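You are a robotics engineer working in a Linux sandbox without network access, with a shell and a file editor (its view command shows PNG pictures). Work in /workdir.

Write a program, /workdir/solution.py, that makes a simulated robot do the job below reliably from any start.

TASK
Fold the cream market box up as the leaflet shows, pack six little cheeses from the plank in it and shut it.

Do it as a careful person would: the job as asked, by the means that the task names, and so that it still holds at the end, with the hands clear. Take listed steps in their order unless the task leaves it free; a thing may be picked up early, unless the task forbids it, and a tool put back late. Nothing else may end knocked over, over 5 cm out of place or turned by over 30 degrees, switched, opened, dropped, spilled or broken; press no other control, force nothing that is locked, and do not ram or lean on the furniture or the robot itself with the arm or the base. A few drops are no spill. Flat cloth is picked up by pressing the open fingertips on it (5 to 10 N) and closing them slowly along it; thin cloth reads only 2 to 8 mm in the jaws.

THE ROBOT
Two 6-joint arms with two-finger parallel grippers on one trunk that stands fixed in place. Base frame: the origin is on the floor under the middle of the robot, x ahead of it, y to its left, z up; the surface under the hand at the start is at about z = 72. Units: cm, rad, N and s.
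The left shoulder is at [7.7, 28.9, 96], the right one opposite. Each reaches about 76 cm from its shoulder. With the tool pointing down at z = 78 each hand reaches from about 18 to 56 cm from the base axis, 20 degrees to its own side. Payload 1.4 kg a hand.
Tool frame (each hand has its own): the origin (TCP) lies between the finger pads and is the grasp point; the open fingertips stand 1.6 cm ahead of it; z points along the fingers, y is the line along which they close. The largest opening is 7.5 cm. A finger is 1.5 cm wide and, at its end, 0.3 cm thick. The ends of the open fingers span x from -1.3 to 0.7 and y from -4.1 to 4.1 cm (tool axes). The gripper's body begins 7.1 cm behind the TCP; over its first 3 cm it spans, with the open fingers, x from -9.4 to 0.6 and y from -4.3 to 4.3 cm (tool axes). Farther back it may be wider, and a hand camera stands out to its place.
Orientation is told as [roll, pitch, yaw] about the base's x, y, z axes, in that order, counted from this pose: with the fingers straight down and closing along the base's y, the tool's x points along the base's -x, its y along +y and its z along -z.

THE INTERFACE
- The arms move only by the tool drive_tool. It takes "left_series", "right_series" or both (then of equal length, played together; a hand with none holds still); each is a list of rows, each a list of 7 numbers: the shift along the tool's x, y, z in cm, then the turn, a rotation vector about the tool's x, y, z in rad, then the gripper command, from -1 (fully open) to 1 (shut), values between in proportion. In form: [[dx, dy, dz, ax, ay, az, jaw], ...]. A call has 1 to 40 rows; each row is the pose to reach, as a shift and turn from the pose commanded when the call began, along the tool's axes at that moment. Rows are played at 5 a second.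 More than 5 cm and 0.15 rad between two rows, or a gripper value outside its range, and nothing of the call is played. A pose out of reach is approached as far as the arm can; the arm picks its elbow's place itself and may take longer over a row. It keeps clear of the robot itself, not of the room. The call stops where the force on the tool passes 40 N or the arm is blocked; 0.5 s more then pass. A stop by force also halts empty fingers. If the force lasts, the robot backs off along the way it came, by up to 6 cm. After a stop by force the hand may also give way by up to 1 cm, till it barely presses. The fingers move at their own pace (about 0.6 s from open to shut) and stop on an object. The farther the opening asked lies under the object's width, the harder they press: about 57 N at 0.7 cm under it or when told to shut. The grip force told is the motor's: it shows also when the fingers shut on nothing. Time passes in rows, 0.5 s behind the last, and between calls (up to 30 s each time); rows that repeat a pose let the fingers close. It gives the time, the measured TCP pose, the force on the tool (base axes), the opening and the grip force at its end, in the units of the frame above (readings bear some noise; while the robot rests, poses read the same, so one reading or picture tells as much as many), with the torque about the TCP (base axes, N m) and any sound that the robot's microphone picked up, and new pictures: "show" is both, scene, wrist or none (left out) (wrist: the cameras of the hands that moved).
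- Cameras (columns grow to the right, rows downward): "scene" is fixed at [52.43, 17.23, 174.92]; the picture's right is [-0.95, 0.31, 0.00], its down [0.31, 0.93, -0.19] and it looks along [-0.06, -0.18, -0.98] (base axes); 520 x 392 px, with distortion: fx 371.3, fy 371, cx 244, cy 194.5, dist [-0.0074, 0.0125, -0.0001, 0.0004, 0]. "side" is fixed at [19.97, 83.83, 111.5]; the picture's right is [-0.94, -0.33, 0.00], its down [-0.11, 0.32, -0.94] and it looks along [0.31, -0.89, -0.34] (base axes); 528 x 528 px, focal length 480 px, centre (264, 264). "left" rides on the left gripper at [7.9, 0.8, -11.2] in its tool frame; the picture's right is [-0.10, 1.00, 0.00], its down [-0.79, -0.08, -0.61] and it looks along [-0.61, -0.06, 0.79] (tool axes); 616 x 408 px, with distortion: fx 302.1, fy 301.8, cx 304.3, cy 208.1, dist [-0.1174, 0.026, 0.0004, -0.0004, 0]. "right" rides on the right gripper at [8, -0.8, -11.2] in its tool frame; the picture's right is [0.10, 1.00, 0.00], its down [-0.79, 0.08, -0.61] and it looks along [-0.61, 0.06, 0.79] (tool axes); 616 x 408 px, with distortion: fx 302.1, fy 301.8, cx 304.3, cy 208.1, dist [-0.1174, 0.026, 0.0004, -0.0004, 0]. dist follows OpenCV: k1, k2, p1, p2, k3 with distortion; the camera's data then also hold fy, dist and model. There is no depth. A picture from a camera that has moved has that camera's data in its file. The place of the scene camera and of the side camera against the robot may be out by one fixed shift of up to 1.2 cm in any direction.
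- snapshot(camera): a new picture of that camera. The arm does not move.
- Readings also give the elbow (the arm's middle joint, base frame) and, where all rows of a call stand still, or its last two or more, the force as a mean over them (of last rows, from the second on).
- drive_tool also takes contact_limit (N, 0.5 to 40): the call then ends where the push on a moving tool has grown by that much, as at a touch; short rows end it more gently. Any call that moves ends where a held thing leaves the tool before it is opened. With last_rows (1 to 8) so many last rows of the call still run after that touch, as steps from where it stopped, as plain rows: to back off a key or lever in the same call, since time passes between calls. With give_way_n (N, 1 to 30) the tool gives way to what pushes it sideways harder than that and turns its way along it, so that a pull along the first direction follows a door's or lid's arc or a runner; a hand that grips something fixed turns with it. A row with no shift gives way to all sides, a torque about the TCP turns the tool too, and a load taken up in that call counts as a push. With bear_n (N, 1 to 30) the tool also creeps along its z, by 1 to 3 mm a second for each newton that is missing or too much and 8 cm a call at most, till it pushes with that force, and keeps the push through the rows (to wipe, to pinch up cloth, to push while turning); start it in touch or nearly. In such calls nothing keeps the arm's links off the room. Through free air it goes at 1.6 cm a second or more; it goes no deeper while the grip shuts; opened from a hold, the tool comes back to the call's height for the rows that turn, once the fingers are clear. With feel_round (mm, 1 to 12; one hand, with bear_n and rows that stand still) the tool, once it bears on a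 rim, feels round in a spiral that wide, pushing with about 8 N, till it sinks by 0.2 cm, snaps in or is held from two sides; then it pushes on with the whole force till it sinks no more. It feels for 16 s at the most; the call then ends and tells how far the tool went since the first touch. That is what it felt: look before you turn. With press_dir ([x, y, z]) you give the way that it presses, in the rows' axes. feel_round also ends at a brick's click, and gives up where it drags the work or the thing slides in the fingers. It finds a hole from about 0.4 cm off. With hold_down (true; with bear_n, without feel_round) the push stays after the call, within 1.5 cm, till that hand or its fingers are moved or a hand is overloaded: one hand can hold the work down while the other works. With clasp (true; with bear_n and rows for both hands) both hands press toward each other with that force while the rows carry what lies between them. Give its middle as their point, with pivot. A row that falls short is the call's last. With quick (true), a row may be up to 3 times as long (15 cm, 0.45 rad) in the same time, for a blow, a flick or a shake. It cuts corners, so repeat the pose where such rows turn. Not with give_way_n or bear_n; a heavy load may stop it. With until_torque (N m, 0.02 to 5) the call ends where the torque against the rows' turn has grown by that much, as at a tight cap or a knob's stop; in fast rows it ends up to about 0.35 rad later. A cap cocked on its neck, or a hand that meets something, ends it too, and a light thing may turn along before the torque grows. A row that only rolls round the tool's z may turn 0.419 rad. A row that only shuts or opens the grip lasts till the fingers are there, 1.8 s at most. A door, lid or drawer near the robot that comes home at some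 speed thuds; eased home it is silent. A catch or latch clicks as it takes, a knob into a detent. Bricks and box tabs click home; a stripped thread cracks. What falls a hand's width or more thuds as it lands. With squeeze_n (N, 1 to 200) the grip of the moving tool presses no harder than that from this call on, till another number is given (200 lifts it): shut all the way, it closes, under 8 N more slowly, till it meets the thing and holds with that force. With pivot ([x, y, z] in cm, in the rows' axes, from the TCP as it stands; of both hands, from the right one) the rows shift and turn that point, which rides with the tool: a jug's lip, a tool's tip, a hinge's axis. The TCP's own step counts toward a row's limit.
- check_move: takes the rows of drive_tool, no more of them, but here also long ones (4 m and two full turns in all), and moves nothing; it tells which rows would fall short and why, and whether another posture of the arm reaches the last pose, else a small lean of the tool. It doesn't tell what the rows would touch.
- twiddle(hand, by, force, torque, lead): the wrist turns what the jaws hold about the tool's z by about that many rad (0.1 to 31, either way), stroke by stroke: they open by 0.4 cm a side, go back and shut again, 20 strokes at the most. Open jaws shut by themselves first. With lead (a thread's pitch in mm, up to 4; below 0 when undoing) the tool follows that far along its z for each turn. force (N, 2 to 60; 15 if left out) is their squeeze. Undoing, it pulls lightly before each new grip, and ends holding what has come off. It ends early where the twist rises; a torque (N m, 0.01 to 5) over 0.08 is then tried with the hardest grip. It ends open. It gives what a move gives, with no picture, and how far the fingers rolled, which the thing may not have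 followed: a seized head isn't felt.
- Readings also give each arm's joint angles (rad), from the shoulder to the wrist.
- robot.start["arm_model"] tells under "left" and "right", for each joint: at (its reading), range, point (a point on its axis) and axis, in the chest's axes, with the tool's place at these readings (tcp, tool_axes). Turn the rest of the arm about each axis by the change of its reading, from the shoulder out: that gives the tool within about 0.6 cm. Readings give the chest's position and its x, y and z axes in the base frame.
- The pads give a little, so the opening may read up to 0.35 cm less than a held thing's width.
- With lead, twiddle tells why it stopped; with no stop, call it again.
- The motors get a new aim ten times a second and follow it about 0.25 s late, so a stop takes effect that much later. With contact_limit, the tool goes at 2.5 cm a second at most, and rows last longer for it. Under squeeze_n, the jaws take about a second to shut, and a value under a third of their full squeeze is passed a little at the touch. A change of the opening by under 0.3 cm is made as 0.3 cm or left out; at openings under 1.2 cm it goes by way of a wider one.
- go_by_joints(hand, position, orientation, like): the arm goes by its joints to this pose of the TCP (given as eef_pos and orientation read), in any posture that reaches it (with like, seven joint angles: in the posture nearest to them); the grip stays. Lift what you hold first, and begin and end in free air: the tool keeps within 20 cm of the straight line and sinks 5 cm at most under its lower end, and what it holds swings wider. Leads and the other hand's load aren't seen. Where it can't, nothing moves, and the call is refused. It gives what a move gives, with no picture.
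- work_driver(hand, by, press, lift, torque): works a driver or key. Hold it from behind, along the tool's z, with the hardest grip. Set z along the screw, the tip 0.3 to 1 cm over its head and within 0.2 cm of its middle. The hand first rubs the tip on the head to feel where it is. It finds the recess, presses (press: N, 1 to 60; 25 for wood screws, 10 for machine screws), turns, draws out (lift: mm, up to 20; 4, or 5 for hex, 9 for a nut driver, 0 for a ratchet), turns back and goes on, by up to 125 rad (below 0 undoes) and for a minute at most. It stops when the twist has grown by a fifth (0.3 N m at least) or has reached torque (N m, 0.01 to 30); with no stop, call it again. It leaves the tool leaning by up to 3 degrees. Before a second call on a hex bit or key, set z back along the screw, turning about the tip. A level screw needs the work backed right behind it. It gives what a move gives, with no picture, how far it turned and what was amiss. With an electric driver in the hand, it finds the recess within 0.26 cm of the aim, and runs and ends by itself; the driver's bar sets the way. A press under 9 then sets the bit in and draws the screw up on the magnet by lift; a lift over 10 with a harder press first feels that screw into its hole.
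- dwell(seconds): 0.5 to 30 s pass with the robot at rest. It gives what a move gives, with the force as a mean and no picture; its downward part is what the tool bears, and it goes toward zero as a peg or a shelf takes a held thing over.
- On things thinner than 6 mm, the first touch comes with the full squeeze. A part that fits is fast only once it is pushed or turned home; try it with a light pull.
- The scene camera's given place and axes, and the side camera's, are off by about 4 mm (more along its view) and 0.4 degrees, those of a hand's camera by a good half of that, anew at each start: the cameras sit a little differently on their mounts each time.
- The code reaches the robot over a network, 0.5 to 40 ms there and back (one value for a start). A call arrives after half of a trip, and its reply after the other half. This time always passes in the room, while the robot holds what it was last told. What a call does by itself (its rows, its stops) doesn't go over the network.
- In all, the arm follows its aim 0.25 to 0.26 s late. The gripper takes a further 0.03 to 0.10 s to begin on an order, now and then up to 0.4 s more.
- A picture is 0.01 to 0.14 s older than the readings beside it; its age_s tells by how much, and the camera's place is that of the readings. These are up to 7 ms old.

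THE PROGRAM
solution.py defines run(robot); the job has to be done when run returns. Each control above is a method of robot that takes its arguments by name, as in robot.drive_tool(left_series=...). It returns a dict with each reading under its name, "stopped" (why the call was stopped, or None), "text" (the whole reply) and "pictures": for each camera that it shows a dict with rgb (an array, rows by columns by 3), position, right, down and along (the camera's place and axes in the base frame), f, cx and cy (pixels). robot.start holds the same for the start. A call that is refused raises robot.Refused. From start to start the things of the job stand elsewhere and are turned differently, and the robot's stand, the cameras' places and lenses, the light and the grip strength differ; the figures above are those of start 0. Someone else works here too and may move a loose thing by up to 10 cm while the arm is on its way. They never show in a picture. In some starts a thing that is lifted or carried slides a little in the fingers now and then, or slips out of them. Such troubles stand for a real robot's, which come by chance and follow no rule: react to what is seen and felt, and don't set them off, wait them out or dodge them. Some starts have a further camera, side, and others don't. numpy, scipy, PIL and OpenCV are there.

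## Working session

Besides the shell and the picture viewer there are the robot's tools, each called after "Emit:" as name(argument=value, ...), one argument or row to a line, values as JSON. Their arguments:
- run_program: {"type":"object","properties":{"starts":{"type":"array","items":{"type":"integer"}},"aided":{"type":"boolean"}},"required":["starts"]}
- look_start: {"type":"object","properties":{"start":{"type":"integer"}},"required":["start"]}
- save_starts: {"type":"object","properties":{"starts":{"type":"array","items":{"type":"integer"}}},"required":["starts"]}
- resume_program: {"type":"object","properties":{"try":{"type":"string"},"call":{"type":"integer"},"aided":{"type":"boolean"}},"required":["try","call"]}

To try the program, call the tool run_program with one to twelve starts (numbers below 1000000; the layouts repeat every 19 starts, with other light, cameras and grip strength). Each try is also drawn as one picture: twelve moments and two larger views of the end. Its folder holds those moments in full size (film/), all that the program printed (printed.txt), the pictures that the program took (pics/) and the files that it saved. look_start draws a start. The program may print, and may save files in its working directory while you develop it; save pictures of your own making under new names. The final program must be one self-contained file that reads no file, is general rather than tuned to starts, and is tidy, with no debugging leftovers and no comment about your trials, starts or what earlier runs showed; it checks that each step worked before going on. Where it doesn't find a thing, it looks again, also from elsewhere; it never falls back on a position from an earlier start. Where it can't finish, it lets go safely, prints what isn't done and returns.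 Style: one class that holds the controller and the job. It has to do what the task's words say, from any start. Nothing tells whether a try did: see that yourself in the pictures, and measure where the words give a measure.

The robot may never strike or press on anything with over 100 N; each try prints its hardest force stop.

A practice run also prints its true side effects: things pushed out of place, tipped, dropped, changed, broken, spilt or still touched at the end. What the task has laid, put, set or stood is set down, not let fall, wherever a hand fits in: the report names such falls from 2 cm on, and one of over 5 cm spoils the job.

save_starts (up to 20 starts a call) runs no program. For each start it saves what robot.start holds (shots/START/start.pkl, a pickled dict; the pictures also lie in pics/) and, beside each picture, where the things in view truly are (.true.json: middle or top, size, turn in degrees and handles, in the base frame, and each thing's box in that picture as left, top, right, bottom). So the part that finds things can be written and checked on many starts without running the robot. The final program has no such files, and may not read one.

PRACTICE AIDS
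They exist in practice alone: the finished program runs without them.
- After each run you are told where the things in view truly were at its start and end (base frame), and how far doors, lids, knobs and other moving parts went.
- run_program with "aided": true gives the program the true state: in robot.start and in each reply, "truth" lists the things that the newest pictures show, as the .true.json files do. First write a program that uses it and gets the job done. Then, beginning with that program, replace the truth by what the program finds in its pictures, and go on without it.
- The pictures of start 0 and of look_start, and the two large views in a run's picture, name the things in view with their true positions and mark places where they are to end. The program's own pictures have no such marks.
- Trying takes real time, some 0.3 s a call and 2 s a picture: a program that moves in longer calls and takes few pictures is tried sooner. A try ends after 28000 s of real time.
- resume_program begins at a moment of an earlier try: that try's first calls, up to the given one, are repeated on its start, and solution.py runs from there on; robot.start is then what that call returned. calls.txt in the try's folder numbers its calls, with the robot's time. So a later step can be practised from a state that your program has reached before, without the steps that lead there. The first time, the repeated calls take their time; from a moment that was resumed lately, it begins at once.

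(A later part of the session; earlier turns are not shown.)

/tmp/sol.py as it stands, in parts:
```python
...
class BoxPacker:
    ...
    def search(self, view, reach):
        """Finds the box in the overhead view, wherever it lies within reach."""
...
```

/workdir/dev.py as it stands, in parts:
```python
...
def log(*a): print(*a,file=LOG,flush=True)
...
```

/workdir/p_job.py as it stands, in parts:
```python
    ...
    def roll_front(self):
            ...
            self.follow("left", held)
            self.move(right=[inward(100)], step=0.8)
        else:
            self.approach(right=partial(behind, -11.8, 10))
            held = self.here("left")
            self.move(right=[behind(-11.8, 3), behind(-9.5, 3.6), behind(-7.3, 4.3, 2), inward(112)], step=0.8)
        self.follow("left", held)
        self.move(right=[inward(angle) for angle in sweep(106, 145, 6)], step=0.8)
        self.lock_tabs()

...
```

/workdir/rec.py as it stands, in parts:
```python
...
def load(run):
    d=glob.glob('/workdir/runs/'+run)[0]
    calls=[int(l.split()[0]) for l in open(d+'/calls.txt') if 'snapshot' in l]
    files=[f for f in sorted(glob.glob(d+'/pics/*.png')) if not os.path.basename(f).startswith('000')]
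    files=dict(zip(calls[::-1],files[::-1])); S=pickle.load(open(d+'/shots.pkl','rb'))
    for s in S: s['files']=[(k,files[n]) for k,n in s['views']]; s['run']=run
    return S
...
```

Emit:
run_program(
  starts=[104,111,129,130,142,148,149,167],
  aided=true,
)

```text
start 104: the program ran to its end; ended at 754 s after 380 calls; force stops 0; side effects: none; picture: runs/083_start104/film.png
truly, at the start (base frame, cm): cream market box middle [43.1, 13.3, 72.1], turned -83.0 degrees; little cheese middle [45.0, -9.3, 74.2], turned -162.0 degrees; cream market box inside top [43.3, 13.4, 72.3], turned -83.0 degrees; little cheese middle [45.0, -17.7, 74.2], turned 120.0 degrees; little cheese middle [53.2, -17.7, 74.2], turned 66.0 degrees; little cheese middle [36.8, -17.7, 74.2], turned -5.0 degrees; little cheese middle [36.8, -9.3, 74.2], turned -59.0 degrees; little cheese middle [53.2, -9.3, 74.2], turned -56.0 degrees; cream market box front wall middle [33.6, 12.2, 72.1], turned to -0.0 degrees (shut 90.0, open 0.0); cream market box wall top middle [30.8, 11.8, 72.1], turned to 0.0 degrees (shut 90.0, open 0.0); cream market box inner wall middle [28.1, 11.5, 72.1], turned to 0.0 degrees (shut 90.0, open 0.0); cream market box left front ear middle [32.0, 24.2, 72.1], turned to -0.0 degrees (shut 90.0, open 0.0); cream market box right front ear middle [34.9, 0.1, 72.1], turned to -0.0 degrees (shut 90.0, open 0.0); cream market box left side middle [41.6, 25.4, 72.1], turned to -0.0 degrees (shut 90.0, open 0.0); plank middle [45.0, -13.5, 72.5], turned -90.0 degrees; cream market box right side middle [44.6, 1.3, 72.1], turned to 0.0 degrees (shut 90.0, open 0.0)
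truly, at the end (base frame, cm): cream market box middle [41.1, 6.7, 72.1], turned -69.0 degrees; little cheese middle [42.3, 13.1, 73.5], turned -18.0 degrees; cream market box inside top [41.2, 6.7, 72.3], turned -69.0 degrees; little cheese middle [44.3, 8.0, 73.5], turned -113.0 degrees; little cheese middle [46.0, 2.8, 73.5], turned -8.0 degrees; little cheese middle [36.6, 11.4, 73.5], turned 48.0 degrees; little cheese middle [38.5, 6.3, 73.5], turned -180.0 degrees; little cheese middle [40.3, 0.9, 73.5], turned 128.0 degrees; cream market box right front ear middle [37.1, -2.1, 74.6], turned to 89.6 degrees (shut 90.0, open 0.0); plank middle [45.0, -13.6, 72.5], turned -90.0 degrees; cream market box wall top middle [34.7, 4.2, 77.1], turned to 83.3 degrees (shut 90.0, open 0.0); cream market box left lid wing middle [38.2, 15.3, 75.1], turned to 91.9 degrees (shut 90.0, open 0.0); cream market box right side middle [44.5, -2.4, 74.6], turned to 89.6 degrees (shut 90.0, open 0.0); cream market box left side middle [37.6, 15.7, 74.6], turned to 89.6 degrees (shut 90.0, open 0.0); cream market box right lid wing middle [44.7, -1.7, 75.1], turned to 91.7 degrees (shut 90.0, open 0.0); cream market box front wall middle [34.3, 4.1, 74.6], turned to 89.5 degrees (shut 90.0, open 0.0)
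truly, parts that move: cream market box front wall turns from 90 (shut) to 0 (open) degrees: -0 at the start, -0 to 90.6 on the way, 89.5 at the end; cream market box wall top turns from 90 (shut) to 0 (open) degrees: 0 at the start, 0 to 97.1 on the way, 83.3 at the end; cream market box inner wall turns from 90 (shut) to 0 (open) degrees: 0 at the start, 0 to 107.6 on the way, 95.9 at the end; cream market box left front ear turns from 90 (shut) to 0 (open) degrees: -0 at the start, -9.3 to 138.5 on the way, 89.6 at the end; cream market box right front ear turns from 90 (shut) to 0 (open) degrees: -0 at the start, -10.1 to 136.9 on the way, 89.6 at the end; cream market box left side turns from 90 (shut) to 0 (open) degrees: -0 at the start, -0 to 140.6 on the way, 89.6 at the end; cream market box right side turns from 90 (shut) to 0 (open) degrees: 0 at the start, 0 to 141 on the way, 89.6 at the end; cream market box left back ear turns from 90 (shut) to 0 (open) degrees: 0 at the start, -9.6 to 140.2 on the way, 82.5 at the end
The box is folded, packed and shut.

start 111: the program ran to its end; ended at 734 s after 368 calls; force stops 0; side effects: none; picture: runs/083_start111/film.png
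truly, at the start (base frame, cm): cream market box middle [41.3, 18.6, 72.1], turned -121.0 degrees; little cheese middle [53.2, -17.7, 74.2], turned 66.0 degrees; cream market box inside top [41.4, 18.5, 72.3], turned -121.0 degrees; little cheese middle [53.2, -9.3, 74.2], turned -56.0 degrees; little cheese middle [36.8, -9.3, 74.2], turned -59.0 degrees; little cheese middle [36.8, -17.7, 74.2], turned -5.0 degrees; little cheese middle [45.0, -17.7, 74.2], turned 120.0 degrees; little cheese middle [45.0, -9.3, 74.2], turned -162.0 degrees; cream market box right front ear middle [26.6, 13.3, 72.1], turned to -0.0 degrees (shut 90.0, open 0.0); cream market box right side middle [34.9, 8.2, 72.1], turned to 0.0 degrees (shut 90.0, open 0.0); plank middle [45.0, -13.5, 72.5], turned -90.0 degrees; cream market box front wall middle [33.0, 23.6, 72.1], turned to -0.0 degrees (shut 90.0, open 0.0); cream market box wall top middle [30.7, 25.1, 72.1], turned to 0.0 degrees (shut 90.0, open 0.0); cream market box right back ear middle [43.1, 3.3, 72.1], turned to 0.0 degrees (shut 90.0, open 0.0); cream market box inner wall middle [28.3, 26.5, 72.1], turned to 0.0 degrees (shut 90.0, open 0.0); cream market box back wall middle [49.5, 13.6, 72.1], turned to -0.0 degrees (shut 90.0, open 0.0)
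truly, at the end (base frame, cm): cream market box middle [41.7, 7.6, 72.1], turned -68.0 degrees; little cheese middle [42.9, 14.4, 73.5], turned -17.0 degrees; cream market box inside top [41.9, 7.7, 72.3], turned -68.0 degrees; little cheese middle [45.0, 9.2, 73.5], turned -113.0 degrees; little cheese middle [46.9, 4.0, 73.5], turned -7.0 degrees; little cheese middle [37.2, 12.1, 73.5], turned 48.0 degrees; little cheese middle [39.2, 6.7, 73.5], turned 178.0 degrees; little cheese middle [41.3, 1.4, 73.5], turned 128.0 degrees; cream market box right front ear middle [38.0, -1.2, 74.6], turned to 89.6 degrees (shut 90.0, open 0.0); plank middle [45.0, -13.5, 72.5], turned -90.0 degrees; cream market box wall top middle [35.4, 5.0, 77.1], turned to 82.5 degrees (shut 90.0, open 0.0); cream market box right side middle [45.4, -1.3, 74.6], turned to 89.7 degrees (shut 90.0, open 0.0); cream market box right lid wing middle [45.6, -0.7, 75.1], turned to 92.0 degrees (shut 90.0, open 0.0); cream market box front wall middle [35.1, 4.9, 74.6], turned to 89.5 degrees (shut 90.0, open 0.0); cream market box inner wall middle [35.8, 5.1, 74.7], turned to 96.6 degrees (shut 90.0, open 0.0); cream market box lid flap middle [36.2, 5.3, 74.8], turned to 86.2 degrees (shut 90.0, open 0.0)
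truly, parts that move: cream market box right front ear turns from 90 (shut) to 0 (open) degrees: -0 at the start, -8 to 137.8 on the way, 89.6 at the end; cream market box right side turns from 90 (shut) to 0 (open) degrees: 0 at the start, 0 to 140 on the way, 89.7 at the end; cream market box front wall turns from 90 (shut) to 0 (open) degrees: -0 at the start, -0 to 90.6 on the way, 89.5 at the end; cream market box wall top turns from 90 (shut) to 0 (open) degrees: 0 at the start, 0 to 97 on the way, 82.5 at the end; cream market box right back ear turns from 90 (shut) to 0 (open) degrees: 0 at the start, -8.2 to 139.5 on the way, 83 at the end; cream market box inner wall turns from 90 (shut) to 0 (open) degrees: 0 at the start, 0 to 109.4 on the way, 96.6 at the end; cream market box back wall turns from 90 (shut) to 0 (open) degrees: -0 at the start, -0 to 87.5 on the way, 87.5 at the end; cream market box left front ear turns from 90 (shut) to 0 (open) degrees: -0 at the start, -8.3 to 138.4 on the way, 89.6 at the end
The box is folded, packed and shut.

start 129: the program ran to its end; ended at 736 s after 368 calls; force stops 0; side effects: none; picture: runs/083_start129/film.png
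truly, at the start (base frame, cm): cream market box middle [48.2, 17.1, 72.1], turned -74.0 degrees; little cheese middle [50.9, -9.5, 74.2], turned -58.0 degrees; cream market box inside top [48.3, 17.1, 72.3], turned -74.0 degrees; little cheese middle [34.5, -9.0, 74.2], turned -61.0 degrees; little cheese middle [42.5, -17.7, 74.2], turned 118.0 degrees; little cheese middle [34.3, -17.4, 74.2], turned -6.0 degrees; little cheese middle [50.7, -17.9, 74.2], turned 64.0 degrees; little cheese middle [42.7, -9.3, 74.2], turned -163.0 degrees; cream market box inner wall middle [33.6, 12.9, 72.1], turned to 0.0 degrees (shut 90.0, open 0.0); cream market box wall top middle [36.3, 13.6, 72.1], turned to 0.0 degrees (shut 90.0, open 0.0); cream market box front wall middle [38.9, 14.4, 72.1], turned to -0.0 degrees (shut 90.0, open 0.0); cream market box right front ear middle [42.2, 2.7, 72.1], turned to -0.0 degrees (shut 90.0, open 0.0); cream market box right side middle [51.5, 5.4, 72.1], turned to 0.0 degrees (shut 90.0, open 0.0); cream market box left front ear middle [35.5, 26.0, 72.1], turned to -0.0 degrees (shut 90.0, open 0.0); plank middle [42.6, -13.5, 72.5], turned -92.0 degrees; cream market box left side middle [44.8, 28.7, 72.1], turned to -0.0 degrees (shut 90.0, open 0.0)
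truly, at the end (base frame, cm): cream market box middle [41.7, 7.7, 72.1], turned -67.0 degrees; little cheese middle [42.9, 14.3, 73.5], turned -24.0 degrees; cream market box inside top [41.9, 7.8, 72.3], turned -67.0 degrees; little cheese middle [45.1, 9.0, 73.5], turned -118.0 degrees; little cheese middle [46.9, 3.7, 73.5], turned -11.0 degrees; little cheese middle [37.3, 12.1, 73.5], turned 46.0 degrees; little cheese middle [39.2, 6.9, 73.5], turned 175.0 degrees; little cheese middle [41.0, 1.7, 73.5], turned 124.0 degrees; plank middle [42.6, -13.5, 72.5], turned -92.0 degrees; cream market box right front ear middle [38.0, -1.1, 74.6], turned to 89.6 degrees (shut 90.0, open 0.0); cream market box wall top middle [35.4, 5.1, 77.1], turned to 84.3 degrees (shut 90.0, open 0.0); cream market box right side middle [45.4, -1.2, 74.6], turned to 89.6 degrees (shut 90.0, open 0.0); cream market box right lid wing middle [45.6, -0.5, 75.1], turned to 91.6 degrees (shut 90.0, open 0.0); cream market box front wall middle [35.1, 5.0, 74.6], turned to 89.4 degrees (shut 90.0, open 0.0); cream market box inner wall middle [35.7, 5.3, 74.7], turned to 94.8 degrees (shut 90.0, open 0.0); cream market box lid flap middle [36.1, 5.4, 74.8], turned to 86.3 degrees (shut 90.0, open 0.0)
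truly, parts that move: cream market box inner wall turns from 90 (shut) to 0 (open) degrees: 0 at the start, 0 to 110.5 on the way, 94.8 at the end; cream market box wall top turns from 90 (shut) to 0 (open) degrees: 0 at the start, 0 to 97.4 on the way, 84.3 at the end; cream market box front wall turns from 90 (shut) to 0 (open) degrees: -0 at the start, -0.1 to 90.6 on the way, 89.4 at the end; cream market box right front ear turns from 90 (shut) to 0 (open) degrees: -0 at the start, -8.8 to 139.1 on the way, 89.6 at the end; cream market box right side turns from 90 (shut) to 0 (open) degrees: 0 at the start, 0 to 140.4 on the way, 89.6 at the end; cream market box left front ear turns from 90 (shut) to 0 (open) degrees: -0 at the start, -8.8 to 139 on the way, 89.6 at the end; cream market box left side turns from 90 (shut) to 0 (open) degrees: -0 at the start, -0 to 140.4 on the way, 89.6 at the end; cream market box left back ear turns from 90 (shut) to 0 (open) degrees: 0 at the start, -9 to 140.7 on the way, 82.8 at the end
The box is folded, packed and shut.

start 130: the program ran to its end; ended at 779 s after 392 calls; force stops 0; side effects: none; picture: runs/083_start130/film.png
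truly, at the start (base frame, cm): cream market box middle [41.3, 18.6, 72.1], turned -121.0 degrees; little cheese middle [53.2, -17.7, 74.2], turned 66.0 degrees; cream market box inside top [41.4, 18.5, 72.3], turned -121.0 degrees; little cheese middle [53.2, -9.3, 74.2], turned -56.0 degrees; little cheese middle [36.8, -9.3, 74.2], turned -59.0 degrees; little cheese middle [36.8, -17.7, 74.2], turned -5.0 degrees; little cheese middle [45.0, -17.7, 74.2], turned 120.0 degrees; little cheese middle [45.0, -9.3, 74.2], turned -162.0 degrees; plank middle [45.0, -13.5, 72.5], turned -90.0 degrees; cream market box right front ear middle [26.6, 13.3, 72.1], turned to -0.0 degrees (shut 90.0, open 0.0); cream market box right side middle [34.9, 8.2, 72.1], turned to 0.0 degrees (shut 90.0, open 0.0); cream market box right back ear middle [43.1, 3.3, 72.1], turned to 0.0 degrees (shut 90.0, open 0.0); cream market box front wall middle [33.0, 23.6, 72.1], turned to -0.0 degrees (shut 90.0, open 0.0); cream market box right lid wing middle [51.7, -0.8, 72.1], turned to 0.0 degrees (shut 90.0, open 0.0); cream market box wall top middle [30.7, 25.1, 72.1], turned to 0.0 degrees (shut 90.0, open 0.0); cream market box inner wall middle [28.3, 26.5, 72.1], turned to 0.0 degrees (shut 90.0, open 0.0)
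truly, at the end (base frame, cm): cream market box middle [42.0, 7.4, 72.1], turned -69.0 degrees; little cheese middle [43.4, 13.6, 73.5], turned -24.0 degrees; cream market box inside top [42.2, 7.5, 72.3], turned -69.0 degrees; little cheese middle [45.5, 8.4, 73.5], turned -116.0 degrees; little cheese middle [47.0, 3.6, 73.5], turned -11.0 degrees; little cheese middle [37.6, 11.6, 73.5], turned 46.0 degrees; little cheese middle [39.5, 6.5, 73.5], turned 175.0 degrees; little cheese middle [41.5, 1.1, 73.5], turned 125.0 degrees; cream market box right front ear middle [38.1, -1.3, 74.6], turned to 89.6 degrees (shut 90.0, open 0.0); plank middle [45.0, -13.7, 72.5], turned -91.0 degrees; cream market box wall top middle [35.6, 4.9, 77.1], turned to 82.1 degrees (shut 90.0, open 0.0); cream market box right side middle [45.5, -1.6, 74.6], turned to 89.6 degrees (shut 90.0, open 0.0); cream market box right lid wing middle [45.7, -1.0, 75.1], turned to 91.6 degrees (shut 90.0, open 0.0); cream market box front wall middle [35.3, 4.8, 74.6], turned to 89.5 degrees (shut 90.0, open 0.0); cream market box inner wall middle [36.0, 5.1, 74.7], turned to 97.0 degrees (shut 90.0, open 0.0); cream market box lid flap middle [36.4, 5.2, 74.9], turned to 86.5 degrees (shut 90.0, open 0.0)
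truly, parts that move: cream market box right front ear turns from 90 (shut) to 0 (open) degrees: -0 at the start, -8 to 138.6 on the way, 89.6 at the end; cream market box right side turns from 90 (shut) to 0 (open) degrees: 0 at the start, 0 to 140 on the way, 89.6 at the end; cream market box right back ear turns from 90 (shut) to 0 (open) degrees: 0 at the start, -8.3 to 139.1 on the way, 82.4 at the end; cream market box front wall turns from 90 (shut) to 0 (open) degrees: -0 at the start, -0.1 to 90.6 on the way, 89.5 at the end; cream market box right lid wing turns from 90 (shut) to 0 (open) degrees: 0 at the start, 0 to 153.4 on the way, 91.6 at the end; cream market box wall top turns from 90 (shut) to 0 (open) degrees: 0 at the start, 0 to 96.7 on the way, 82.1 at the end; cream market box inner wall turns from 90 (shut) to 0 (open) degrees: 0 at the start, 0 to 110.7 on the way, 97 at the end; cream market box left front ear turns from 90 (shut) to 0 (open) degrees: -0 at the start, -8.2 to 139.1 on the way, 89.6 at the end
The box is folded, packed and shut.

start 142: the program ran to its end; ended at 755 s after 380 calls; force stops 0; side effects: none; picture: runs/083_start142/film.png
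truly, at the start (base frame, cm): cream market box middle [43.1, 13.3, 72.1], turned -83.0 degrees; little cheese middle [45.0, -9.3, 74.2], turned -162.0 degrees; cream market box inside top [43.3, 13.4, 72.3], turned -83.0 degrees; little cheese middle [45.0, -17.7, 74.2], turned 120.0 degrees; little cheese middle [53.2, -17.7, 74.2], turned 66.0 degrees; little cheese middle [36.8, -17.7, 74.2], turned -5.0 degrees; little cheese middle [36.8, -9.3, 74.2], turned -59.0 degrees; little cheese middle [53.2, -9.3, 74.2], turned -56.0 degrees; cream market box inner wall middle [28.1, 11.5, 72.1], turned to 0.0 degrees (shut 90.0, open 0.0); cream market box wall top middle [30.8, 11.8, 72.1], turned to 0.0 degrees (shut 90.0, open 0.0); cream market box front wall middle [33.6, 12.2, 72.1], turned to -0.0 degrees (shut 90.0, open 0.0); cream market box right front ear middle [34.9, 0.1, 72.1], turned to -0.0 degrees (shut 90.0, open 0.0); plank middle [45.0, -13.5, 72.5], turned -90.0 degrees; cream market box left front ear middle [32.0, 24.2, 72.1], turned to -0.0 degrees (shut 90.0, open 0.0); cream market box right side middle [44.6, 1.3, 72.1], turned to 0.0 degrees (shut 90.0, open 0.0); cream market box left side middle [41.6, 25.4, 72.1], turned to -0.0 degrees (shut 90.0, open 0.0)
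truly, at the end (base frame, cm): cream market box middle [41.2, 6.5, 72.1], turned -71.0 degrees; little cheese middle [42.6, 13.1, 73.5], turned -19.0 degrees; cream market box inside top [41.3, 6.6, 72.3], turned -71.0 degrees; little cheese middle [44.5, 7.9, 73.5], turned -115.0 degrees; little cheese middle [45.9, 2.9, 73.5], turned -8.0 degrees; little cheese middle [36.8, 11.5, 73.5], turned 47.0 degrees; little cheese middle [38.8, 5.8, 73.5], turned 175.0 degrees; little cheese middle [40.5, 0.3, 73.5], turned 125.0 degrees; cream market box right front ear middle [36.9, -2.1, 74.6], turned to 89.6 degrees (shut 90.0, open 0.0); plank middle [45.0, -13.6, 72.5], turned -90.0 degrees; cream market box wall top middle [34.7, 4.3, 77.1], turned to 83.4 degrees (shut 90.0, open 0.0); cream market box right side middle [44.3, -2.6, 74.6], turned to 89.5 degrees (shut 90.0, open 0.0); cream market box right lid wing middle [44.6, -2.0, 75.1], turned to 91.6 degrees (shut 90.0, open 0.0); cream market box left side middle [38.0, 15.6, 74.6], turned to 89.5 degrees (shut 90.0, open 0.0); cream market box left lid wing middle [38.6, 15.3, 75.1], turned to 91.8 degrees (shut 90.0, open 0.0); cream market box front wall middle [34.4, 4.1, 74.6], turned to 89.4 degrees (shut 90.0, open 0.0)
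truly, parts that move: cream market box inner wall turns from 90 (shut) to 0 (open) degrees: 0 at the start, 0 to 105.7 on the way, 95.7 at the end; cream market box wall top turns from 90 (shut) to 0 (open) degrees: 0 at the start, 0 to 96.5 on the way, 83.4 at the end; cream market box front wall turns from 90 (shut) to 0 (open) degrees: -0 at the start, -0 to 90.8 on the way, 89.4 at the end; cream market box right front ear turns from 90 (shut) to 0 (open) degrees: -0 at the start, -9.1 to 137.6 on the way, 89.6 at the end; cream market box left front ear turns from 90 (shut) to 0 (open) degrees: -0 at the start, -8.8 to 138.7 on the way, 89.6 at the end; cream market box right side turns from 90 (shut) to 0 (open) degrees: 0 at the start, 0 to 140.6 on the way, 89.5 at the end; cream market box left side turns from 90 (shut) to 0 (open) degrees: -0 at the start, -0 to 140.4 on the way, 89.5 at the end; cream market box left back ear turns from 90 (shut) to 0 (open) degrees: 0 at the start, -9.1 to 139.9 on the way, 83.1 at the end
The box is folded, packed and shut.

start 148: the program ran to its end; ended at 745 s after 370 calls; force stops 0; side effects: none; picture: runs/083_start148/film.png
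truly, at the start (base frame, cm): cream market box middle [48.2, 17.1, 72.1], turned -74.0 degrees; little cheese middle [50.9, -9.5, 74.2], turned -58.0 degrees; cream market box inside top [48.3, 17.1, 72.3], turned -74.0 degrees; little cheese middle [34.5, -9.0, 74.2], turned -61.0 degrees; little cheese middle [42.5, -17.7, 74.2], turned 118.0 degrees; little cheese middle [34.3, -17.4, 74.2], turned -6.0 degrees; little cheese middle [50.7, -17.9, 74.2], turned 64.0 degrees; little cheese middle [42.7, -9.3, 74.2], turned -163.0 degrees; cream market box inner wall middle [33.6, 12.9, 72.1], turned to 0.0 degrees (shut 90.0, open 0.0); cream market box wall top middle [36.3, 13.6, 72.1], turned to 0.0 degrees (shut 90.0, open 0.0); cream market box front wall middle [38.9, 14.4, 72.1], turned to -0.0 degrees (shut 90.0, open 0.0); cream market box right front ear middle [42.2, 2.7, 72.1], turned to -0.0 degrees (shut 90.0, open 0.0); cream market box left front ear middle [35.5, 26.0, 72.1], turned to -0.0 degrees (shut 90.0, open 0.0); cream market box right side middle [51.5, 5.4, 72.1], turned to 0.0 degrees (shut 90.0, open 0.0); cream market box left side middle [44.8, 28.7, 72.1], turned to -0.0 degrees (shut 90.0, open 0.0); plank middle [42.6, -13.5, 72.5], turned -92.0 degrees
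truly, at the end (base frame, cm): cream market box middle [41.1, 7.7, 72.1], turned -67.0 degrees; little cheese middle [42.3, 14.3, 73.5], turned -22.0 degrees; cream market box inside top [41.2, 7.8, 72.3], turned -67.0 degrees; little cheese middle [44.1, 9.4, 73.5], turned -117.0 degrees; little cheese middle [46.1, 4.3, 73.5], turned -9.0 degrees; little cheese middle [36.6, 12.2, 73.5], turned 45.0 degrees; little cheese middle [38.5, 6.9, 73.5], turned 175.0 degrees; little cheese middle [40.6, 1.4, 73.5], turned 125.0 degrees; plank middle [42.6, -13.5, 72.5], turned -92.0 degrees; cream market box right front ear middle [37.4, -1.1, 74.6], turned to 89.6 degrees (shut 90.0, open 0.0); cream market box wall top middle [34.8, 5.1, 77.1], turned to 84.7 degrees (shut 90.0, open 0.0); cream market box right side middle [44.9, -1.1, 74.6], turned to 89.6 degrees (shut 90.0, open 0.0); cream market box right lid wing middle [45.0, -0.5, 75.1], turned to 91.7 degrees (shut 90.0, open 0.0); cream market box front wall middle [34.5, 4.9, 74.6], turned to 89.4 degrees (shut 90.0, open 0.0); cream market box inner wall middle [35.1, 5.2, 74.7], turned to 94.4 degrees (shut 90.0, open 0.0); cream market box lid flap middle [35.5, 5.4, 74.9], turned to 86.6 degrees (shut 90.0, open 0.0)
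truly, parts that move: cream market box inner wall turns from 90 (shut) to 0 (open) degrees: 0 at the start, 0 to 107.6 on the way, 94.4 at the end; cream market box wall top turns from 90 (shut) to 0 (open) degrees: 0 at the start, 0 to 97 on the way, 84.7 at the end; cream market box front wall turns from 90 (shut) to 0 (open) degrees: -0 at the start, -0.1 to 90.6 on the way, 89.4 at the end; cream market box right front ear turns from 90 (shut) to 0 (open) degrees: -0 at the start, -8.5 to 138.7 on the way, 89.6 at the end; cream market box left front ear turns from 90 (shut) to 0 (open) degrees: -0 at the start, -9.4 to 138.8 on the way, 89.6 at the end; cream market box right side turns from 90 (shut) to 0 (open) degrees: 0 at the start, 0 to 140.3 on the way, 89.6 at the end; cream market box left side turns from 90 (shut) to 0 (open) degrees: -0 at the start, -0 to 140.6 on the way, 89.6 at the end; cream market box left back ear turns from 90 (shut) to 0 (open) degrees: 0 at the start, -9.6 to 141 on the way, 82.8 at the end
The box is folded, packed and shut.

start 149: the program ran to its end; ended at 753 s after 380 calls; force stops 0; side effects: none; picture: runs/083_start149/film.png
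truly, at the start (base frame, cm): cream market box middle [41.3, 18.6, 72.1], turned -121.0 degrees; little cheese middle [53.2, -17.7, 74.2], turned 66.0 degrees; cream market box inside top [41.4, 18.5, 72.3], turned -121.0 degrees; little cheese middle [53.2, -9.3, 74.2], turned -56.0 degrees; little cheese middle [36.8, -9.3, 74.2], turned -59.0 degrees; little cheese middle [36.8, -17.7, 74.2], turned -5.0 degrees; little cheese middle [45.0, -17.7, 74.2], turned 120.0 degrees; little cheese middle [45.0, -9.3, 74.2], turned -162.0 degrees; cream market box right side middle [34.9, 8.2, 72.1], turned to 0.0 degrees (shut 90.0, open 0.0); cream market box right front ear middle [26.6, 13.3, 72.1], turned to -0.0 degrees (shut 90.0, open 0.0); cream market box front wall middle [33.0, 23.6, 72.1], turned to -0.0 degrees (shut 90.0, open 0.0); cream market box right back ear middle [43.1, 3.3, 72.1], turned to 0.0 degrees (shut 90.0, open 0.0); cream market box wall top middle [30.7, 25.1, 72.1], turned to 0.0 degrees (shut 90.0, open 0.0); cream market box inner wall middle [28.3, 26.5, 72.1], turned to 0.0 degrees (shut 90.0, open 0.0); cream market box back wall middle [49.5, 13.6, 72.1], turned to -0.0 degrees (shut 90.0, open 0.0); cream market box right lid wing middle [51.7, -0.8, 72.1], turned to 0.0 degrees (shut 90.0, open 0.0)
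truly, at the end (base frame, cm): cream market box middle [41.5, 7.7, 72.1], turned -68.0 degrees; little cheese middle [42.8, 14.4, 73.5], turned -19.0 degrees; cream market box inside top [41.6, 7.8, 72.3], turned -68.0 degrees; little cheese middle [44.6, 9.2, 73.5], turned -114.0 degrees; little cheese middle [46.4, 4.2, 73.5], turned -8.0 degrees; little cheese middle [36.9, 12.5, 73.5], turned 48.0 degrees; little cheese middle [38.7, 6.7, 73.5], turned 178.0 degrees; little cheese middle [40.8, 1.4, 73.5], turned 127.0 degrees; cream market box right front ear middle [37.7, -1.1, 74.6], turned to 89.6 degrees (shut 90.0, open 0.0); plank middle [45.0, -13.5, 72.5], turned -90.0 degrees; cream market box wall top middle [35.1, 5.2, 77.1], turned to 78.8 degrees (shut 90.0, open 0.0); cream market box right side middle [45.1, -1.2, 74.6], turned to 89.7 degrees (shut 90.0, open 0.0); cream market box right lid wing middle [45.3, -0.6, 75.1], turned to 92.1 degrees (shut 90.0, open 0.0); cream market box left lid wing middle [38.5, 16.4, 75.1], turned to 91.8 degrees (shut 90.0, open 0.0); cream market box left side middle [37.9, 16.7, 74.6], turned to 89.7 degrees (shut 90.0, open 0.0); cream market box front wall middle [34.8, 5.0, 74.6], turned to 89.5 degrees (shut 90.0, open 0.0)
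truly, parts that move: cream market box right side turns from 90 (shut) to 0 (open) degrees: 0 at the start, 0 to 139.5 on the way, 89.7 at the end; cream market box right front ear turns from 90 (shut) to 0 (open) degrees: -0 at the start, -7 to 138.4 on the way, 89.6 at the end; cream market box front wall turns from 90 (shut) to 0 (open) degrees: -0 at the start, -0 to 90.6 on the way, 89.5 at the end; cream market box right back ear turns from 90 (shut) to 0 (open) degrees: 0 at the start, -7.2 to 139.1 on the way, 82.5 at the end; cream market box wall top turns from 90 (shut) to 0 (open) degrees: 0 at the start, 0 to 96.9 on the way, 78.8 at the end; cream market box inner wall turns from 90 (shut) to 0 (open) degrees: 0 at the start, 0 to 109.4 on the way, 100.2 at the end; cream market box back wall turns from 90 (shut) to 0 (open) degrees: -0 at the start, -0 to 90.6 on the way, 87.5 at the end; cream market box right lid wing turns from 90 (shut) to 0 (open) degrees: 0 at the start, 0 to 154.2 on the way, 92.1 at the end
The box is folded, packed and shut.

start 167: the program ran to its end; ended at 739 s after 368 calls; force stops 0; side effects: none; picture: runs/083_start167/film.png
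truly, at the start (base frame, cm): cream market box middle [48.2, 17.1, 72.1], turned -74.0 degrees; little cheese middle [50.9, -9.5, 74.2], turned -58.0 degrees; cream market box inside top [48.3, 17.1, 72.3], turned -74.0 degrees; little cheese middle [34.5, -9.0, 74.2], turned -61.0 degrees; little cheese middle [42.5, -17.7, 74.2], turned 118.0 degrees; little cheese middle [34.3, -17.4, 74.2], turned -6.0 degrees; little cheese middle [50.7, -17.9, 74.2], turned 64.0 degrees; little cheese middle [42.7, -9.3, 74.2], turned -163.0 degrees; cream market box inner wall middle [33.6, 12.9, 72.1], turned to 0.0 degrees (shut 90.0, open 0.0); plank middle [42.6, -13.5, 72.5], turned -92.0 degrees; cream market box wall top middle [36.3, 13.6, 72.1], turned to 0.0 degrees (shut 90.0, open 0.0); cream market box front wall middle [38.9, 14.4, 72.1], turned to -0.0 degrees (shut 90.0, open 0.0); cream market box right front ear middle [42.2, 2.7, 72.1], turned to -0.0 degrees (shut 90.0, open 0.0); cream market box left front ear middle [35.5, 26.0, 72.1], turned to -0.0 degrees (shut 90.0, open 0.0); cream market box right side middle [51.5, 5.4, 72.1], turned to 0.0 degrees (shut 90.0, open 0.0); cream market box left side middle [44.8, 28.7, 72.1], turned to -0.0 degrees (shut 90.0, open 0.0)
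truly, at the end (base frame, cm): cream market box middle [41.3, 7.5, 72.1], turned -67.0 degrees; little cheese middle [42.5, 14.3, 73.5], turned -22.0 degrees; cream market box inside top [41.4, 7.6, 72.3], turned -67.0 degrees; little cheese middle [44.4, 8.9, 73.5], turned -117.0 degrees; little cheese middle [46.3, 4.1, 73.5], turned -10.0 degrees; little cheese middle [36.8, 12.1, 73.5], turned 44.0 degrees; little cheese middle [38.7, 6.8, 73.5], turned 174.0 degrees; little cheese middle [40.7, 1.3, 73.5], turned 125.0 degrees; plank middle [42.6, -13.5, 72.5], turned -92.0 degrees; cream market box right front ear middle [37.6, -1.3, 74.6], turned to 89.6 degrees (shut 90.0, open 0.0); cream market box wall top middle [34.9, 4.9, 77.1], turned to 84.2 degrees (shut 90.0, open 0.0); cream market box right side middle [45.0, -1.4, 74.6], turned to 89.6 degrees (shut 90.0, open 0.0); cream market box right lid wing middle [45.2, -0.7, 75.1], turned to 91.7 degrees (shut 90.0, open 0.0); cream market box front wall middle [34.6, 4.7, 74.6], turned to 89.4 degrees (shut 90.0, open 0.0); cream market box inner wall middle [35.3, 5.0, 74.7], turned to 94.9 degrees (shut 90.0, open 0.0); cream market box lid flap middle [35.7, 5.2, 74.9], turned to 86.6 degrees (shut 90.0, open 0.0)
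truly, parts that move: cream market box inner wall turns from 90 (shut) to 0 (open) degrees: 0 at the start, 0 to 109.2 on the way, 94.9 at the end; cream market box wall top turns from 90 (shut) to 0 (open) degrees: 0 at the start, 0 to 97.1 on the way, 84.2 at the end; cream market box front wall turns from 90 (shut) to 0 (open) degrees: -0 at the start, -0 to 90.6 on the way, 89.4 at the end; cream market box right front ear turns from 90 (shut) to 0 (open) degrees: -0 at the start, -8.8 to 138.8 on the way, 89.6 at the end; cream market box left front ear turns from 90 (shut) to 0 (open) degrees: -0 at the start, -8.9 to 138.8 on the way, 89.6 at the end; cream market box right side turns from 90 (shut) to 0 (open) degrees: 0 at the start, 0 to 140.4 on the way, 89.6 at the end; cream market box left side turns from 90 (shut) to 0 (open) degrees: -0 at the start, -0 to 140.4 on the way, 89.6 at the end; cream market box left back ear turns from 90 (shut) to 0 (open) degrees: 0 at the start, -9.1 to 140.6 on the way, 82.5 at the end
The box is folded, packed and shut.
```

```bash
cd /workdir && for d in runs/083_*; do echo $d $(grep -c click $d/log.txt) $(grep -E "lock_tabs" $d/log.txt | grep -oE "^[0-9]+ lock_tabs\+[0-9]+|heard.*" | tr '\n' ' ' | sed 's/lock_tabs//g'); done; grep -E "lock_tabs|pinch" runs/083_start149/log.txt | sed -n 8,24p | cut -c1-250; grep -oE "^[0-9]+ [a-z_]+\+[0-9]+|(WT|IW)=[0-9]+" runs/083_start149/log.txt | tr '\n' ' ' | grep -oE "[0-9]+ [a-z_]+\+[0-9]+ ((WT|IW)=[0-9]+ )+" | tail -8
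```

```text
runs/083_start104 1 159 +9 161 +11 163 +13 heard: click, click 164 +14 165 +16 166 +19 167 +20
runs/083_start111 1 159 +9 161 +11 163 +13 heard: click, click 164 +14 165 +16 166 +19 167 +20
runs/083_start129 1 159 +9 161 +11 163 +13 heard: click, click 164 +14 165 +16 166 +19 167 +20
runs/083_start130 1 160 +9 164 +11 166 +13 167 +14 heard: click, click 168 +16 169 +19 170 +20
runs/083_start142 1 159 +9 161 +11 163 +13 heard: click, click 164 +14 165 +16 166 +19 167 +20
runs/083_start148 1 160 +9 163 +11 165 +13 166 +14 heard: click, click 167 +16 168 +19 169 +20
runs/083_start149 1 159 +9 161 +11 163 +13 164 +14 heard: click, click 165 +16 166 +19 167 +20
runs/083_start167 1 159 +9 161 +11 163 +13 164 +14 heard: click, click 165 +16 166 +19 167 +20
139 pinch+1 r(0.1 -10.1 1.6) d(0.1 0 0.2) F(0 0 0) w0.22 B(1.1 -0.3)-0  
159 lock_tabs+9 r(-5.6 -2.7 1.6) d(-0.2 0.3 0.9) F(-4 -3 5) w3.63 B(1.0 -0.3)-1 IW=45 RFE=90 LFE=90 
160 pinch+1 r(-6.8 -2.6 1.5) d(0 0.4 0.8) F(3 3 3) w0.86 B(1.1 -0.3)-1 IW=109 WT=71 
161 lock_tabs+11 r(-6.9 -2.7 1.6) d(-0.1 0.3 0.1) F(1 0 0) w0.90 B(1.0 -0.4)-1  
163 lock_tabs+13 l(-6.7 6.9 5.2) d(0.1 0.4 -0.1) F(0 0 12) B(1.0 -0.4)-1 IW=104 WT=77 
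164 lock_tabs+14 r(-6.9 -2.8 1.6) d(-0.1 0.2 0.1) F(0 0 0) B(1.0 -0.4)-1 IW=97 WT=82  !!heard: click, click
165 lock_tabs+16 l(-6.7 6.9 4.9) d(0.1 0.4 -0.4) F(0 1 18) B(1.0 -0.4)-1 IW=94 WT=85 
166 lock_tabs+19 l(-6.9 12.0 10.6) d(-0.1 0 -0.4) F(1 0 0) r(-7.2 -3.0 6.4) d(-0.4 0 -0.6) F(1 2 -1) B(1.0 -0.4)-1  
167 lock_tabs+20 r(-8.2 -24.8 15.7) d(-0.2 0.2 -0.3) F(-1 1 0) B(1.0 -0.4)-1  
170   look lock_tabs+24 0.92/688 moved(-0.1 0 0.3) B(1.1 -0.4)-1  
176 pinch+1 l(2.1 9.7 2.2) d(0.1 0 0.1) F(1 1 0) w0.20 B(1.1 -0.3)-1  
190 pinch+1 r(-6.8 -5.0 2.5) d(0 0 0.3) F(-1 0 0) w0.88 B(1.2 -0.4)-1  
201 pinch+1 l(17.3 -11.6 7.0) d(-0.2 0 0.1) F(0 0 2) w0.20 B(1.1 0.3)-0/3 RLW=24 L=4 BW=29 
215 pinch+1 l(17.9 11.6 6.6) d(0 0 0.3) F(0 -1 1) w0.22 B(1.1 -0.4)-0/4 LLW=23 
228 pinch+1 l(25.0 -5.0 10.4) d(-0.2 0 0.4) F(1 0 1) w0.20 B(0.4 -1.0)-0 LF=9 
306 pinch+1 r(-6.8 -5.0 3.4) d(0 0 0.2) F(0 -1 0) w0.88 B(1.2 -0.3)-1  
348 pinch+1 r(-6.5 -5.1 3.2) d(0.1 -0.1 0.1) F(-1 -1 3) w0.90 B(1.4 -0.1)-1 WT=82 
344 approach+3 WT=82 
348 pinch+1 WT=82 
349 hold+5 WT=79 IW=101 
351 approach+3 WT=79 IW=101 
356 release+5 WT=79 IW=100 
361 raise_lid+22 WT=79 IW=100 
366 raise_lid+27 WT=79 IW=100 
377 survey+2 WT=79 
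```

```bash
cd /workdir && grep -E "FAILED|!!s|cheese none" runs/083_*/log.txt | cut -c6-260; sed -n '/== pack/,/== shut/p' runs/083_start130/log.txt | cut -c1-200 | grep -vE "take_cheese|  cheese|look pack|pack\+7"
```

```text
083_start130/log.txt:158 roll_front+42 r(-4.3 -2.6 2.9) d(0 0.4 0.7) F(0 0 0) B(0.9 0)-0 WT=97 RFE=90 IW=40 !!stopped in row 7 (right hand): the held thing left the tool; the commanded pose is now the measured one
083_start148/log.txt:158 roll_front+42 r(-4.4 -2.5 3.0) d(-0.1 0.5 0.8) F(1 1 0) w3.01 B(0.6 0.5)+0 WT=97 IW=41 !!stopped in row 7 (right hand): the held thing left the tool; the commanded pose is now the measured one
== pack the cheeses t=534
242 park+1 l(1.7 33.7 22.2) d(-0.1 -0.4 0.2) F(0 0 -1) B(1.1 -0.3)-1  
  packed loose 6 true
245 approach+3 r(-6.7 -5.2 10.3) d(0 -0.2 0.1) F(-1 -1 0) B(1.1 -0.3)-1  
247   look approach+4 0.92/450 moved(-0.1 0 0) B(1.2 -0.3)-1  RFE?0.3 
248 take+7 r(-6.6 -5.0 3.4) d(0.2 0 0.2) F(0 -1 2) B(1.2 -0.3)-1  
249 pinch+1 r(-6.6 -5.0 3.3) d(0.2 0 0.1) F(-2 -2 0) w0.88 B(1.4 -0.3)-1  
250 hold+5 r(-6.8 -5.0 3.3) d(0.1 0 0.1) F(1 1 1) w0.88 B(1.4 -0.3)-1  
251 park+1 l(1.7 33.6 22.2) d(-0.1 -0.4 0.2) F(0 0 0) B(1.4 -0.4)-1 IW=96 
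252 carry+5 r(-5.8 -4.9 3.3) d(1.1 0.1 0.5) F(1 -2 5) w0.88 B(2.6 -0.1)-1/3  
253 release+5 r(-6.8 -5.1 9.9) d(-0.1 -0.1 -0.4) F(2 0 -1) B(1.6 -0.3)-1  
254 park+1 r(-4.0 -51.0 21.6) d(-0.1 0.1 -0.4) F(1 -1 0) B(1.6 -0.3)-1  
  packed loose 6 true
264 put_cheese+8 r(3.6 -16.0 7.5) d(-0.1 0 0) F(-2 0 -1) w4.99 B(1.0 -0.2)-1  
265 approach+3 r(3.7 5.3 7.6) d(-0.1 0 0.1) F(3 2 0) w4.99 B(1.0 -0.2)-1  
267   look approach+4 0.88/280 moved(0 0 0) B(1.0 -0.2)-1  LFE?0.4 
268 put_cheese+12 r(3.3 5.6 1.1) d(0 -0.1 0.2) F(-2 -2 1) w4.98 B(1.0 -0.2)-1  
269 put_cheese+13 r(3.6 5.1 8.3) d(-0.2 -0.1 -0.7) F(-1 0 0) B(1.1 -0.1)-1  
  packed (3.3 5.4) loose 5 true (3.3 5.2)
279 put_cheese+8 r(3.7 -16.3 7.4) d(-0.1 -0.3 -0.1) F(-1 0 -1) w4.98 B(1.0 -0.2)-1  
280 approach+3 r(3.6 -0.6 7.5) d(-0.2 -0.1 0) F(-3 -2 -1) w4.98 B(1.0 -0.2)-1  
282   look approach+4 0.90/356 moved(0 -0.1 0) B(1.0 -0.1)-1  
283 put_cheese+12 r(3.2 -0.1 1.2) d(-0.1 -0.1 0.3) F(0 -1 0) w4.98 B(1.0 -0.1)-1  
284 put_cheese+13 r(3.5 -0.5 8.4) d(-0.3 -0.1 -0.6) F(-1 0 -1) B(1.0 -0.1)-1  
  packed (3.3 5.4) (3.3 -0.1) loose 4 true (3.3 5.3) (3.3 -0.3)
  packed (3.5 5.4) (3.3 -0.1) loose 4 true (3.3 5.3) (3.3 -0.3)
303 put_cheese+8 r(3.9 -16.3 7.5) d(0.1 -0.3 0) F(2 1 0) w5.01 B(1.0 -0.2)-1  
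304 approach+3 r(3.7 -6.3 7.4) d(-0.1 -0.1 -0.1) F(-1 -2 0) w5.01 B(1.0 -0.2)-1  
306   look approach+4 0.89/548 moved(0 0 0.2) B(1.0 -0.2)-1  RFE?0.4 
307 put_cheese+12 r(3.3 -5.7 1.2) d(0 0 0.3) F(0 -1 0) w5.01 B(1.3 -0.4)+1  
308 put_cheese+13 r(3.6 -6.2 8.4) d(-0.2 -0.1 -0.6) F(-1 0 -1) B(1.5 -0.5)+2  
  packed (3.5 5.3) (2.9 -5.4) (3.3 -0.1) loose 3 true (3.4 5.3) (3.3 -0.2) (2.6 -5.5)
318 put_cheese+8 r(-2.8 -16.1 7.5) d(0.1 -0.1 0) F(0 -1 0) w4.96 B(1.0 -0.3)-0  
319 approach+3 r(-2.9 5.2 7.6) d(0 0 0.1) F(-4 -3 -1) w4.96 B(1.0 -0.3)-0  
321   look approach+4 0.83/220 moved(0.1 0 0.1) B(1.0 -0.3)-0  
322 put_cheese+12 r(-2.6 5.4 1.3) d(-0.1 -0.3 0) F(-1 -2 0) w4.96 B(1.0 -0.3)-0  
323 put_cheese+13 r(-3.1 5.2 8.4) d(-0.2 -0.1 -0.6) F(0 -1 -1) B(1.0 -0.3)-0  
  packed (3.3 5.4) (-2.7 5.4) (2.7 -5.4) (3.3 -0.1) loose 2 true (3.4 5.3) (3.3 -0.2) (2.7 -5.5) (-2.7 5.4)
333 put_cheese+8 r(-2.8 -16.2 7.4) d(0.1 -0.2 -0.1) F(-2 -1 0) w4.98 B(1.0 -0.3)-0  
334 approach+3 r(-2.8 -0.5 7.5) d(0 0 0) F(2 0 -2) w4.98 B(1.0 -0.3)-0  
336   look approach+4 0.73/340 moved(0.1 -0.1 0.2) B(0.9 -0.2)-1  
337 put_cheese+12 r(-2.7 -0.2 1.3) d(-0.2 -0.2 0) F(-1 -1 0) w4.98 B(0.9 -0.2)-1  
338 put_cheese+13 r(-3.0 -0.5 8.6) d(-0.2 -0.1 -0.4) F(2 1 -1) B(0.9 -0.2)-1  
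  packed (3.3 5.4) (-2.7 0) (-2.7 5.4) (2.7 -5.4) (3.6 -0.1) loose 1 true (3.4 5.3) (3.6 -0.3) (2.7 -5.5) (-2.7 5.4) (-2.6 -0.1)
348 put_cheese+8 r(-2.8 -16.2 7.1) d(0.1 -0.2 -0.4) F(1 1 -1) w5.02 B(1.0 -0.2)-0  
349 approach+3 r(-2.8 -6.2 7.7) d(0.1 -0.1 0.2) F(1 1 0) w5.02 B(1.0 -0.2)-0  
351   look approach+4 0.86/468 moved(0 -0.1 0.2) B(1.0 -0.1)-1  
352 put_cheese+12 r(-2.6 -5.9 1.8) d(-0.1 -0.2 0.5) F(1 0 0) w5.02 B(1.0 -0.1)-1  
353 put_cheese+13 r(-3.0 -6.2 8.6) d(-0.1 -0.1 -0.4) F(0 1 -1) B(1.0 -0.1)-1  
  packed (3.3 5.4) (-2.7 0) (-2.5 -5.7) (-2.7 5.4) (3.3 -5.2) (3.5 0) loose 0 true (3.4 5.3) (3.6 -0.3) (3.4 -5.3) (-2.7 5.4) (-2.6 -0.1) (-2.6 -5.7)
== shut the lid t=711
```

```bash
cd /workdir && cat > tmp/st.py <<'E'
import pickle,glob,sys,re,numpy as np
sys.path.insert(0,'/workdir')
for d in sorted(sum([glob.glob('runs/%s_start*'%r) for r in sys.argv[1:]],[])):
    S=pickle.load(open(d+'/state.pkl','rb')); L=open(d+'/log.txt').read().split('\n')
    def at(pat,after,k=0):
        i=next(i for i,l in enumerate(L) if l.startswith('== '+after))
        m=[int(l.split()[0]) for l in L[i:] if re.search(pat,l) and l[0].isdigit()]
        s=S[m[k]]; b=s['tbox']
        return '(%.1f %.1f %.0f|%.1f %.1f %.0f)'%(*s['origin'][:2],s['yaw'],*b['centre'][:2],b['yaw']+90)
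    print(d[5:],'flapend',at('look fold_lid_part','fold the flap'),'pack',at('look pack','pack'),at('look pack','pack',-1),'lid',at('look approach','shut',1))
E
python3 tmp/st.py 074 083; sed -n '/== fold the flap/,/== pack/p' runs/083_start130/log.txt | cut -c1-200
```

```text
074_start10 flapend (34.3 8.8 6|34.0 9.7 8) pack (34.3 8.9 6|34.0 9.7 8) (34.9 8.5 8|34.5 9.4 10) lid (39.5 9.9 30|39.0 11.0 32)
074_start12 flapend (34.4 9.0 5|33.6 9.0 5) pack (34.4 9.0 5|33.6 9.0 5) (35.0 8.8 7|34.1 8.8 7) lid (39.6 9.9 30|38.8 9.9 29)
074_start14 flapend (33.2 9.4 6|32.4 10.2 7) pack (33.2 9.4 5|32.4 10.2 7) (33.8 9.1 8|33.0 10.0 10) lid (39.6 10.2 30|38.7 11.3 32)
074_start15 flapend (34.6 8.5 6|35.4 8.8 7) pack (34.6 8.7 6|35.4 8.8 7) (35.4 8.4 8|36.1 8.6 9) lid (39.7 9.8 30|40.5 10.0 30)
074_start19 flapend (34.5 8.8 6|34.8 9.7 7) pack (34.5 8.9 6|34.8 9.7 7) (35.3 8.6 9|35.5 9.5 10) lid (39.6 10.0 30|39.8 10.9 31)
074_start2 flapend (37.9 8.1 6|38.9 7.8 5) pack (37.9 8.0 6|38.9 7.8 5) (36.9 9.2 8|37.9 8.9 7) lid (39.6 10.1 29|40.6 9.8 28)
074_start21 flapend (36.8 8.3 7|37.9 8.1 5) pack (36.9 8.2 6|37.9 8.1 5) (37.4 8.0 9|38.4 7.8 8) lid (39.5 9.9 30|40.5 9.6 28)
074_start40 flapend (36.9 8.6 6|38.0 8.3 4) pack (37.0 8.7 6|38.0 8.3 4) (37.6 8.5 8|38.5 8.1 7) lid (39.6 10.0 30|40.6 9.6 29)
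074_start6 flapend (34.4 9.1 6|34.9 9.1 6) pack (34.5 9.2 6|34.9 9.1 6) (34.8 9.0 8|35.2 8.9 8) lid (39.4 9.8 30|39.7 9.7 30)
074_start7 flapend (34.3 9.2 6|34.3 9.7 6) pack (34.3 9.4 6|34.3 9.7 6) (35.0 9.1 8|34.9 9.4 9) lid (39.6 9.8 30|39.6 10.3 31)
083_start104 flapend (38.1 8.7 6|39.0 7.2 4) pack (38.2 8.7 6|39.0 7.2 4) (36.7 9.3 7|37.4 7.8 4) lid (39.6 9.9 30|40.4 8.2 27)
083_start111 flapend (37.0 8.5 7|38.2 8.3 6) pack (37.0 8.6 7|38.2 8.3 6) (37.8 8.4 9|38.8 8.1 8) lid (39.7 10.0 30|40.8 9.7 29)
083_start129 flapend (34.8 9.1 6|35.7 9.4 6) pack (34.8 9.1 6|35.7 9.4 6) (35.7 8.8 7|36.5 9.2 8) lid (39.9 9.9 29|40.6 10.3 30)
083_start130 flapend (38.2 8.0 7|39.3 7.8 6) pack (38.2 8.0 7|39.3 7.8 6) (36.7 9.0 7|37.7 8.9 7) lid (40.1 10.0 30|41.0 9.9 29)
083_start142 flapend (37.2 8.3 7|38.1 7.0 4) pack (37.2 8.5 7|38.1 7.0 4) (36.7 8.7 4|37.3 7.3 1) lid (39.7 10.0 29|40.4 8.4 26)
083_start148 flapend (35.2 8.6 7|36.0 8.9 7) pack (35.2 8.6 6|36.0 8.9 7) (35.9 8.5 8|36.7 8.7 9) lid (39.4 10.0 30|40.1 10.3 31)
083_start149 flapend (37.4 8.7 6|38.5 8.4 5) pack (37.4 8.6 6|38.5 8.4 5) (35.6 8.9 4|36.8 8.7 3) lid (39.5 10.1 30|40.6 9.9 29)
083_start167 flapend (34.4 9.1 6|35.4 9.4 6) pack (34.4 9.3 6|35.4 9.4 6) (35.2 8.9 9|36.1 9.1 9) lid (39.6 9.8 30|40.4 10.1 30)
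== fold the flap t=492
228 approach+3 l(28.3 -2.3 17.7) d(-0.4 0 0.6) F(-4 3 0) B(0.3 -1.2)-0  
229   look approach+4 0.95/269 moved(0 0 -0.2) B(0.2 -1.2)-0  
230 fold_lid_part+14 l(25.4 -5.1 10.0) d(0 -0.1 0.5) F(2 -1 -1) B(0.2 -1.2)-0  
231 pinch+1 l(25.3 -5.1 10.0) d(-0.1 -0.1 0.5) F(1 1 0) w0.19 B(0.2 -1.2)-0 LF=11 
232 fold_lid_part+16 l(26.5 -5.1 3.3) d(-0.4 -0.1 1.4) F(-1 1 1) w0.19 B(0.3 -1.5)-0/25 LF=42 L=2 
233 fold_lid_part+17 l(23.7 -5.3 2.2) d(-0.3 -0.3 0.6) F(0 2 2) w0.19 B(0.7 -1.4)-0/28 LF=124 
235 fold_lid_part+20 l(25.0 -5.0 2.8) d(-0.2 0 0.5) F(-2 0 0) w0.19 B(0.6 -1.0)-1/27 LF=91 
236 carry+5 l(25.4 -5.0 3.0) d(0.1 0 0.6) F(-2 2 1) w0.19 B(1.7 -1.1)+0/27  
237 carry+5 l(26.8 -5.6 5.0) d(1.5 -0.6 2.5) F(2 -2 0) w0.19 B(1.6 0.1)+0/28  
238 fold_lid_part+24 l(23.2 -5.2 10.2) d(0.4 -0.2 0.5) F(3 -2 -1) w0.19 B(3.4 -0.9)+0  
239 fold_lid_part+26 l(21.1 -2.2 13.2) d(0.1 -0.2 0) F(2 -1 0) B(3.0 -0.7)+0 LF=74 
241   look fold_lid_part+28 0.97/286 moved(1.9 -0.2 0.9) B(1.1 -0.3)-1  
== pack the cheeses t=534
```

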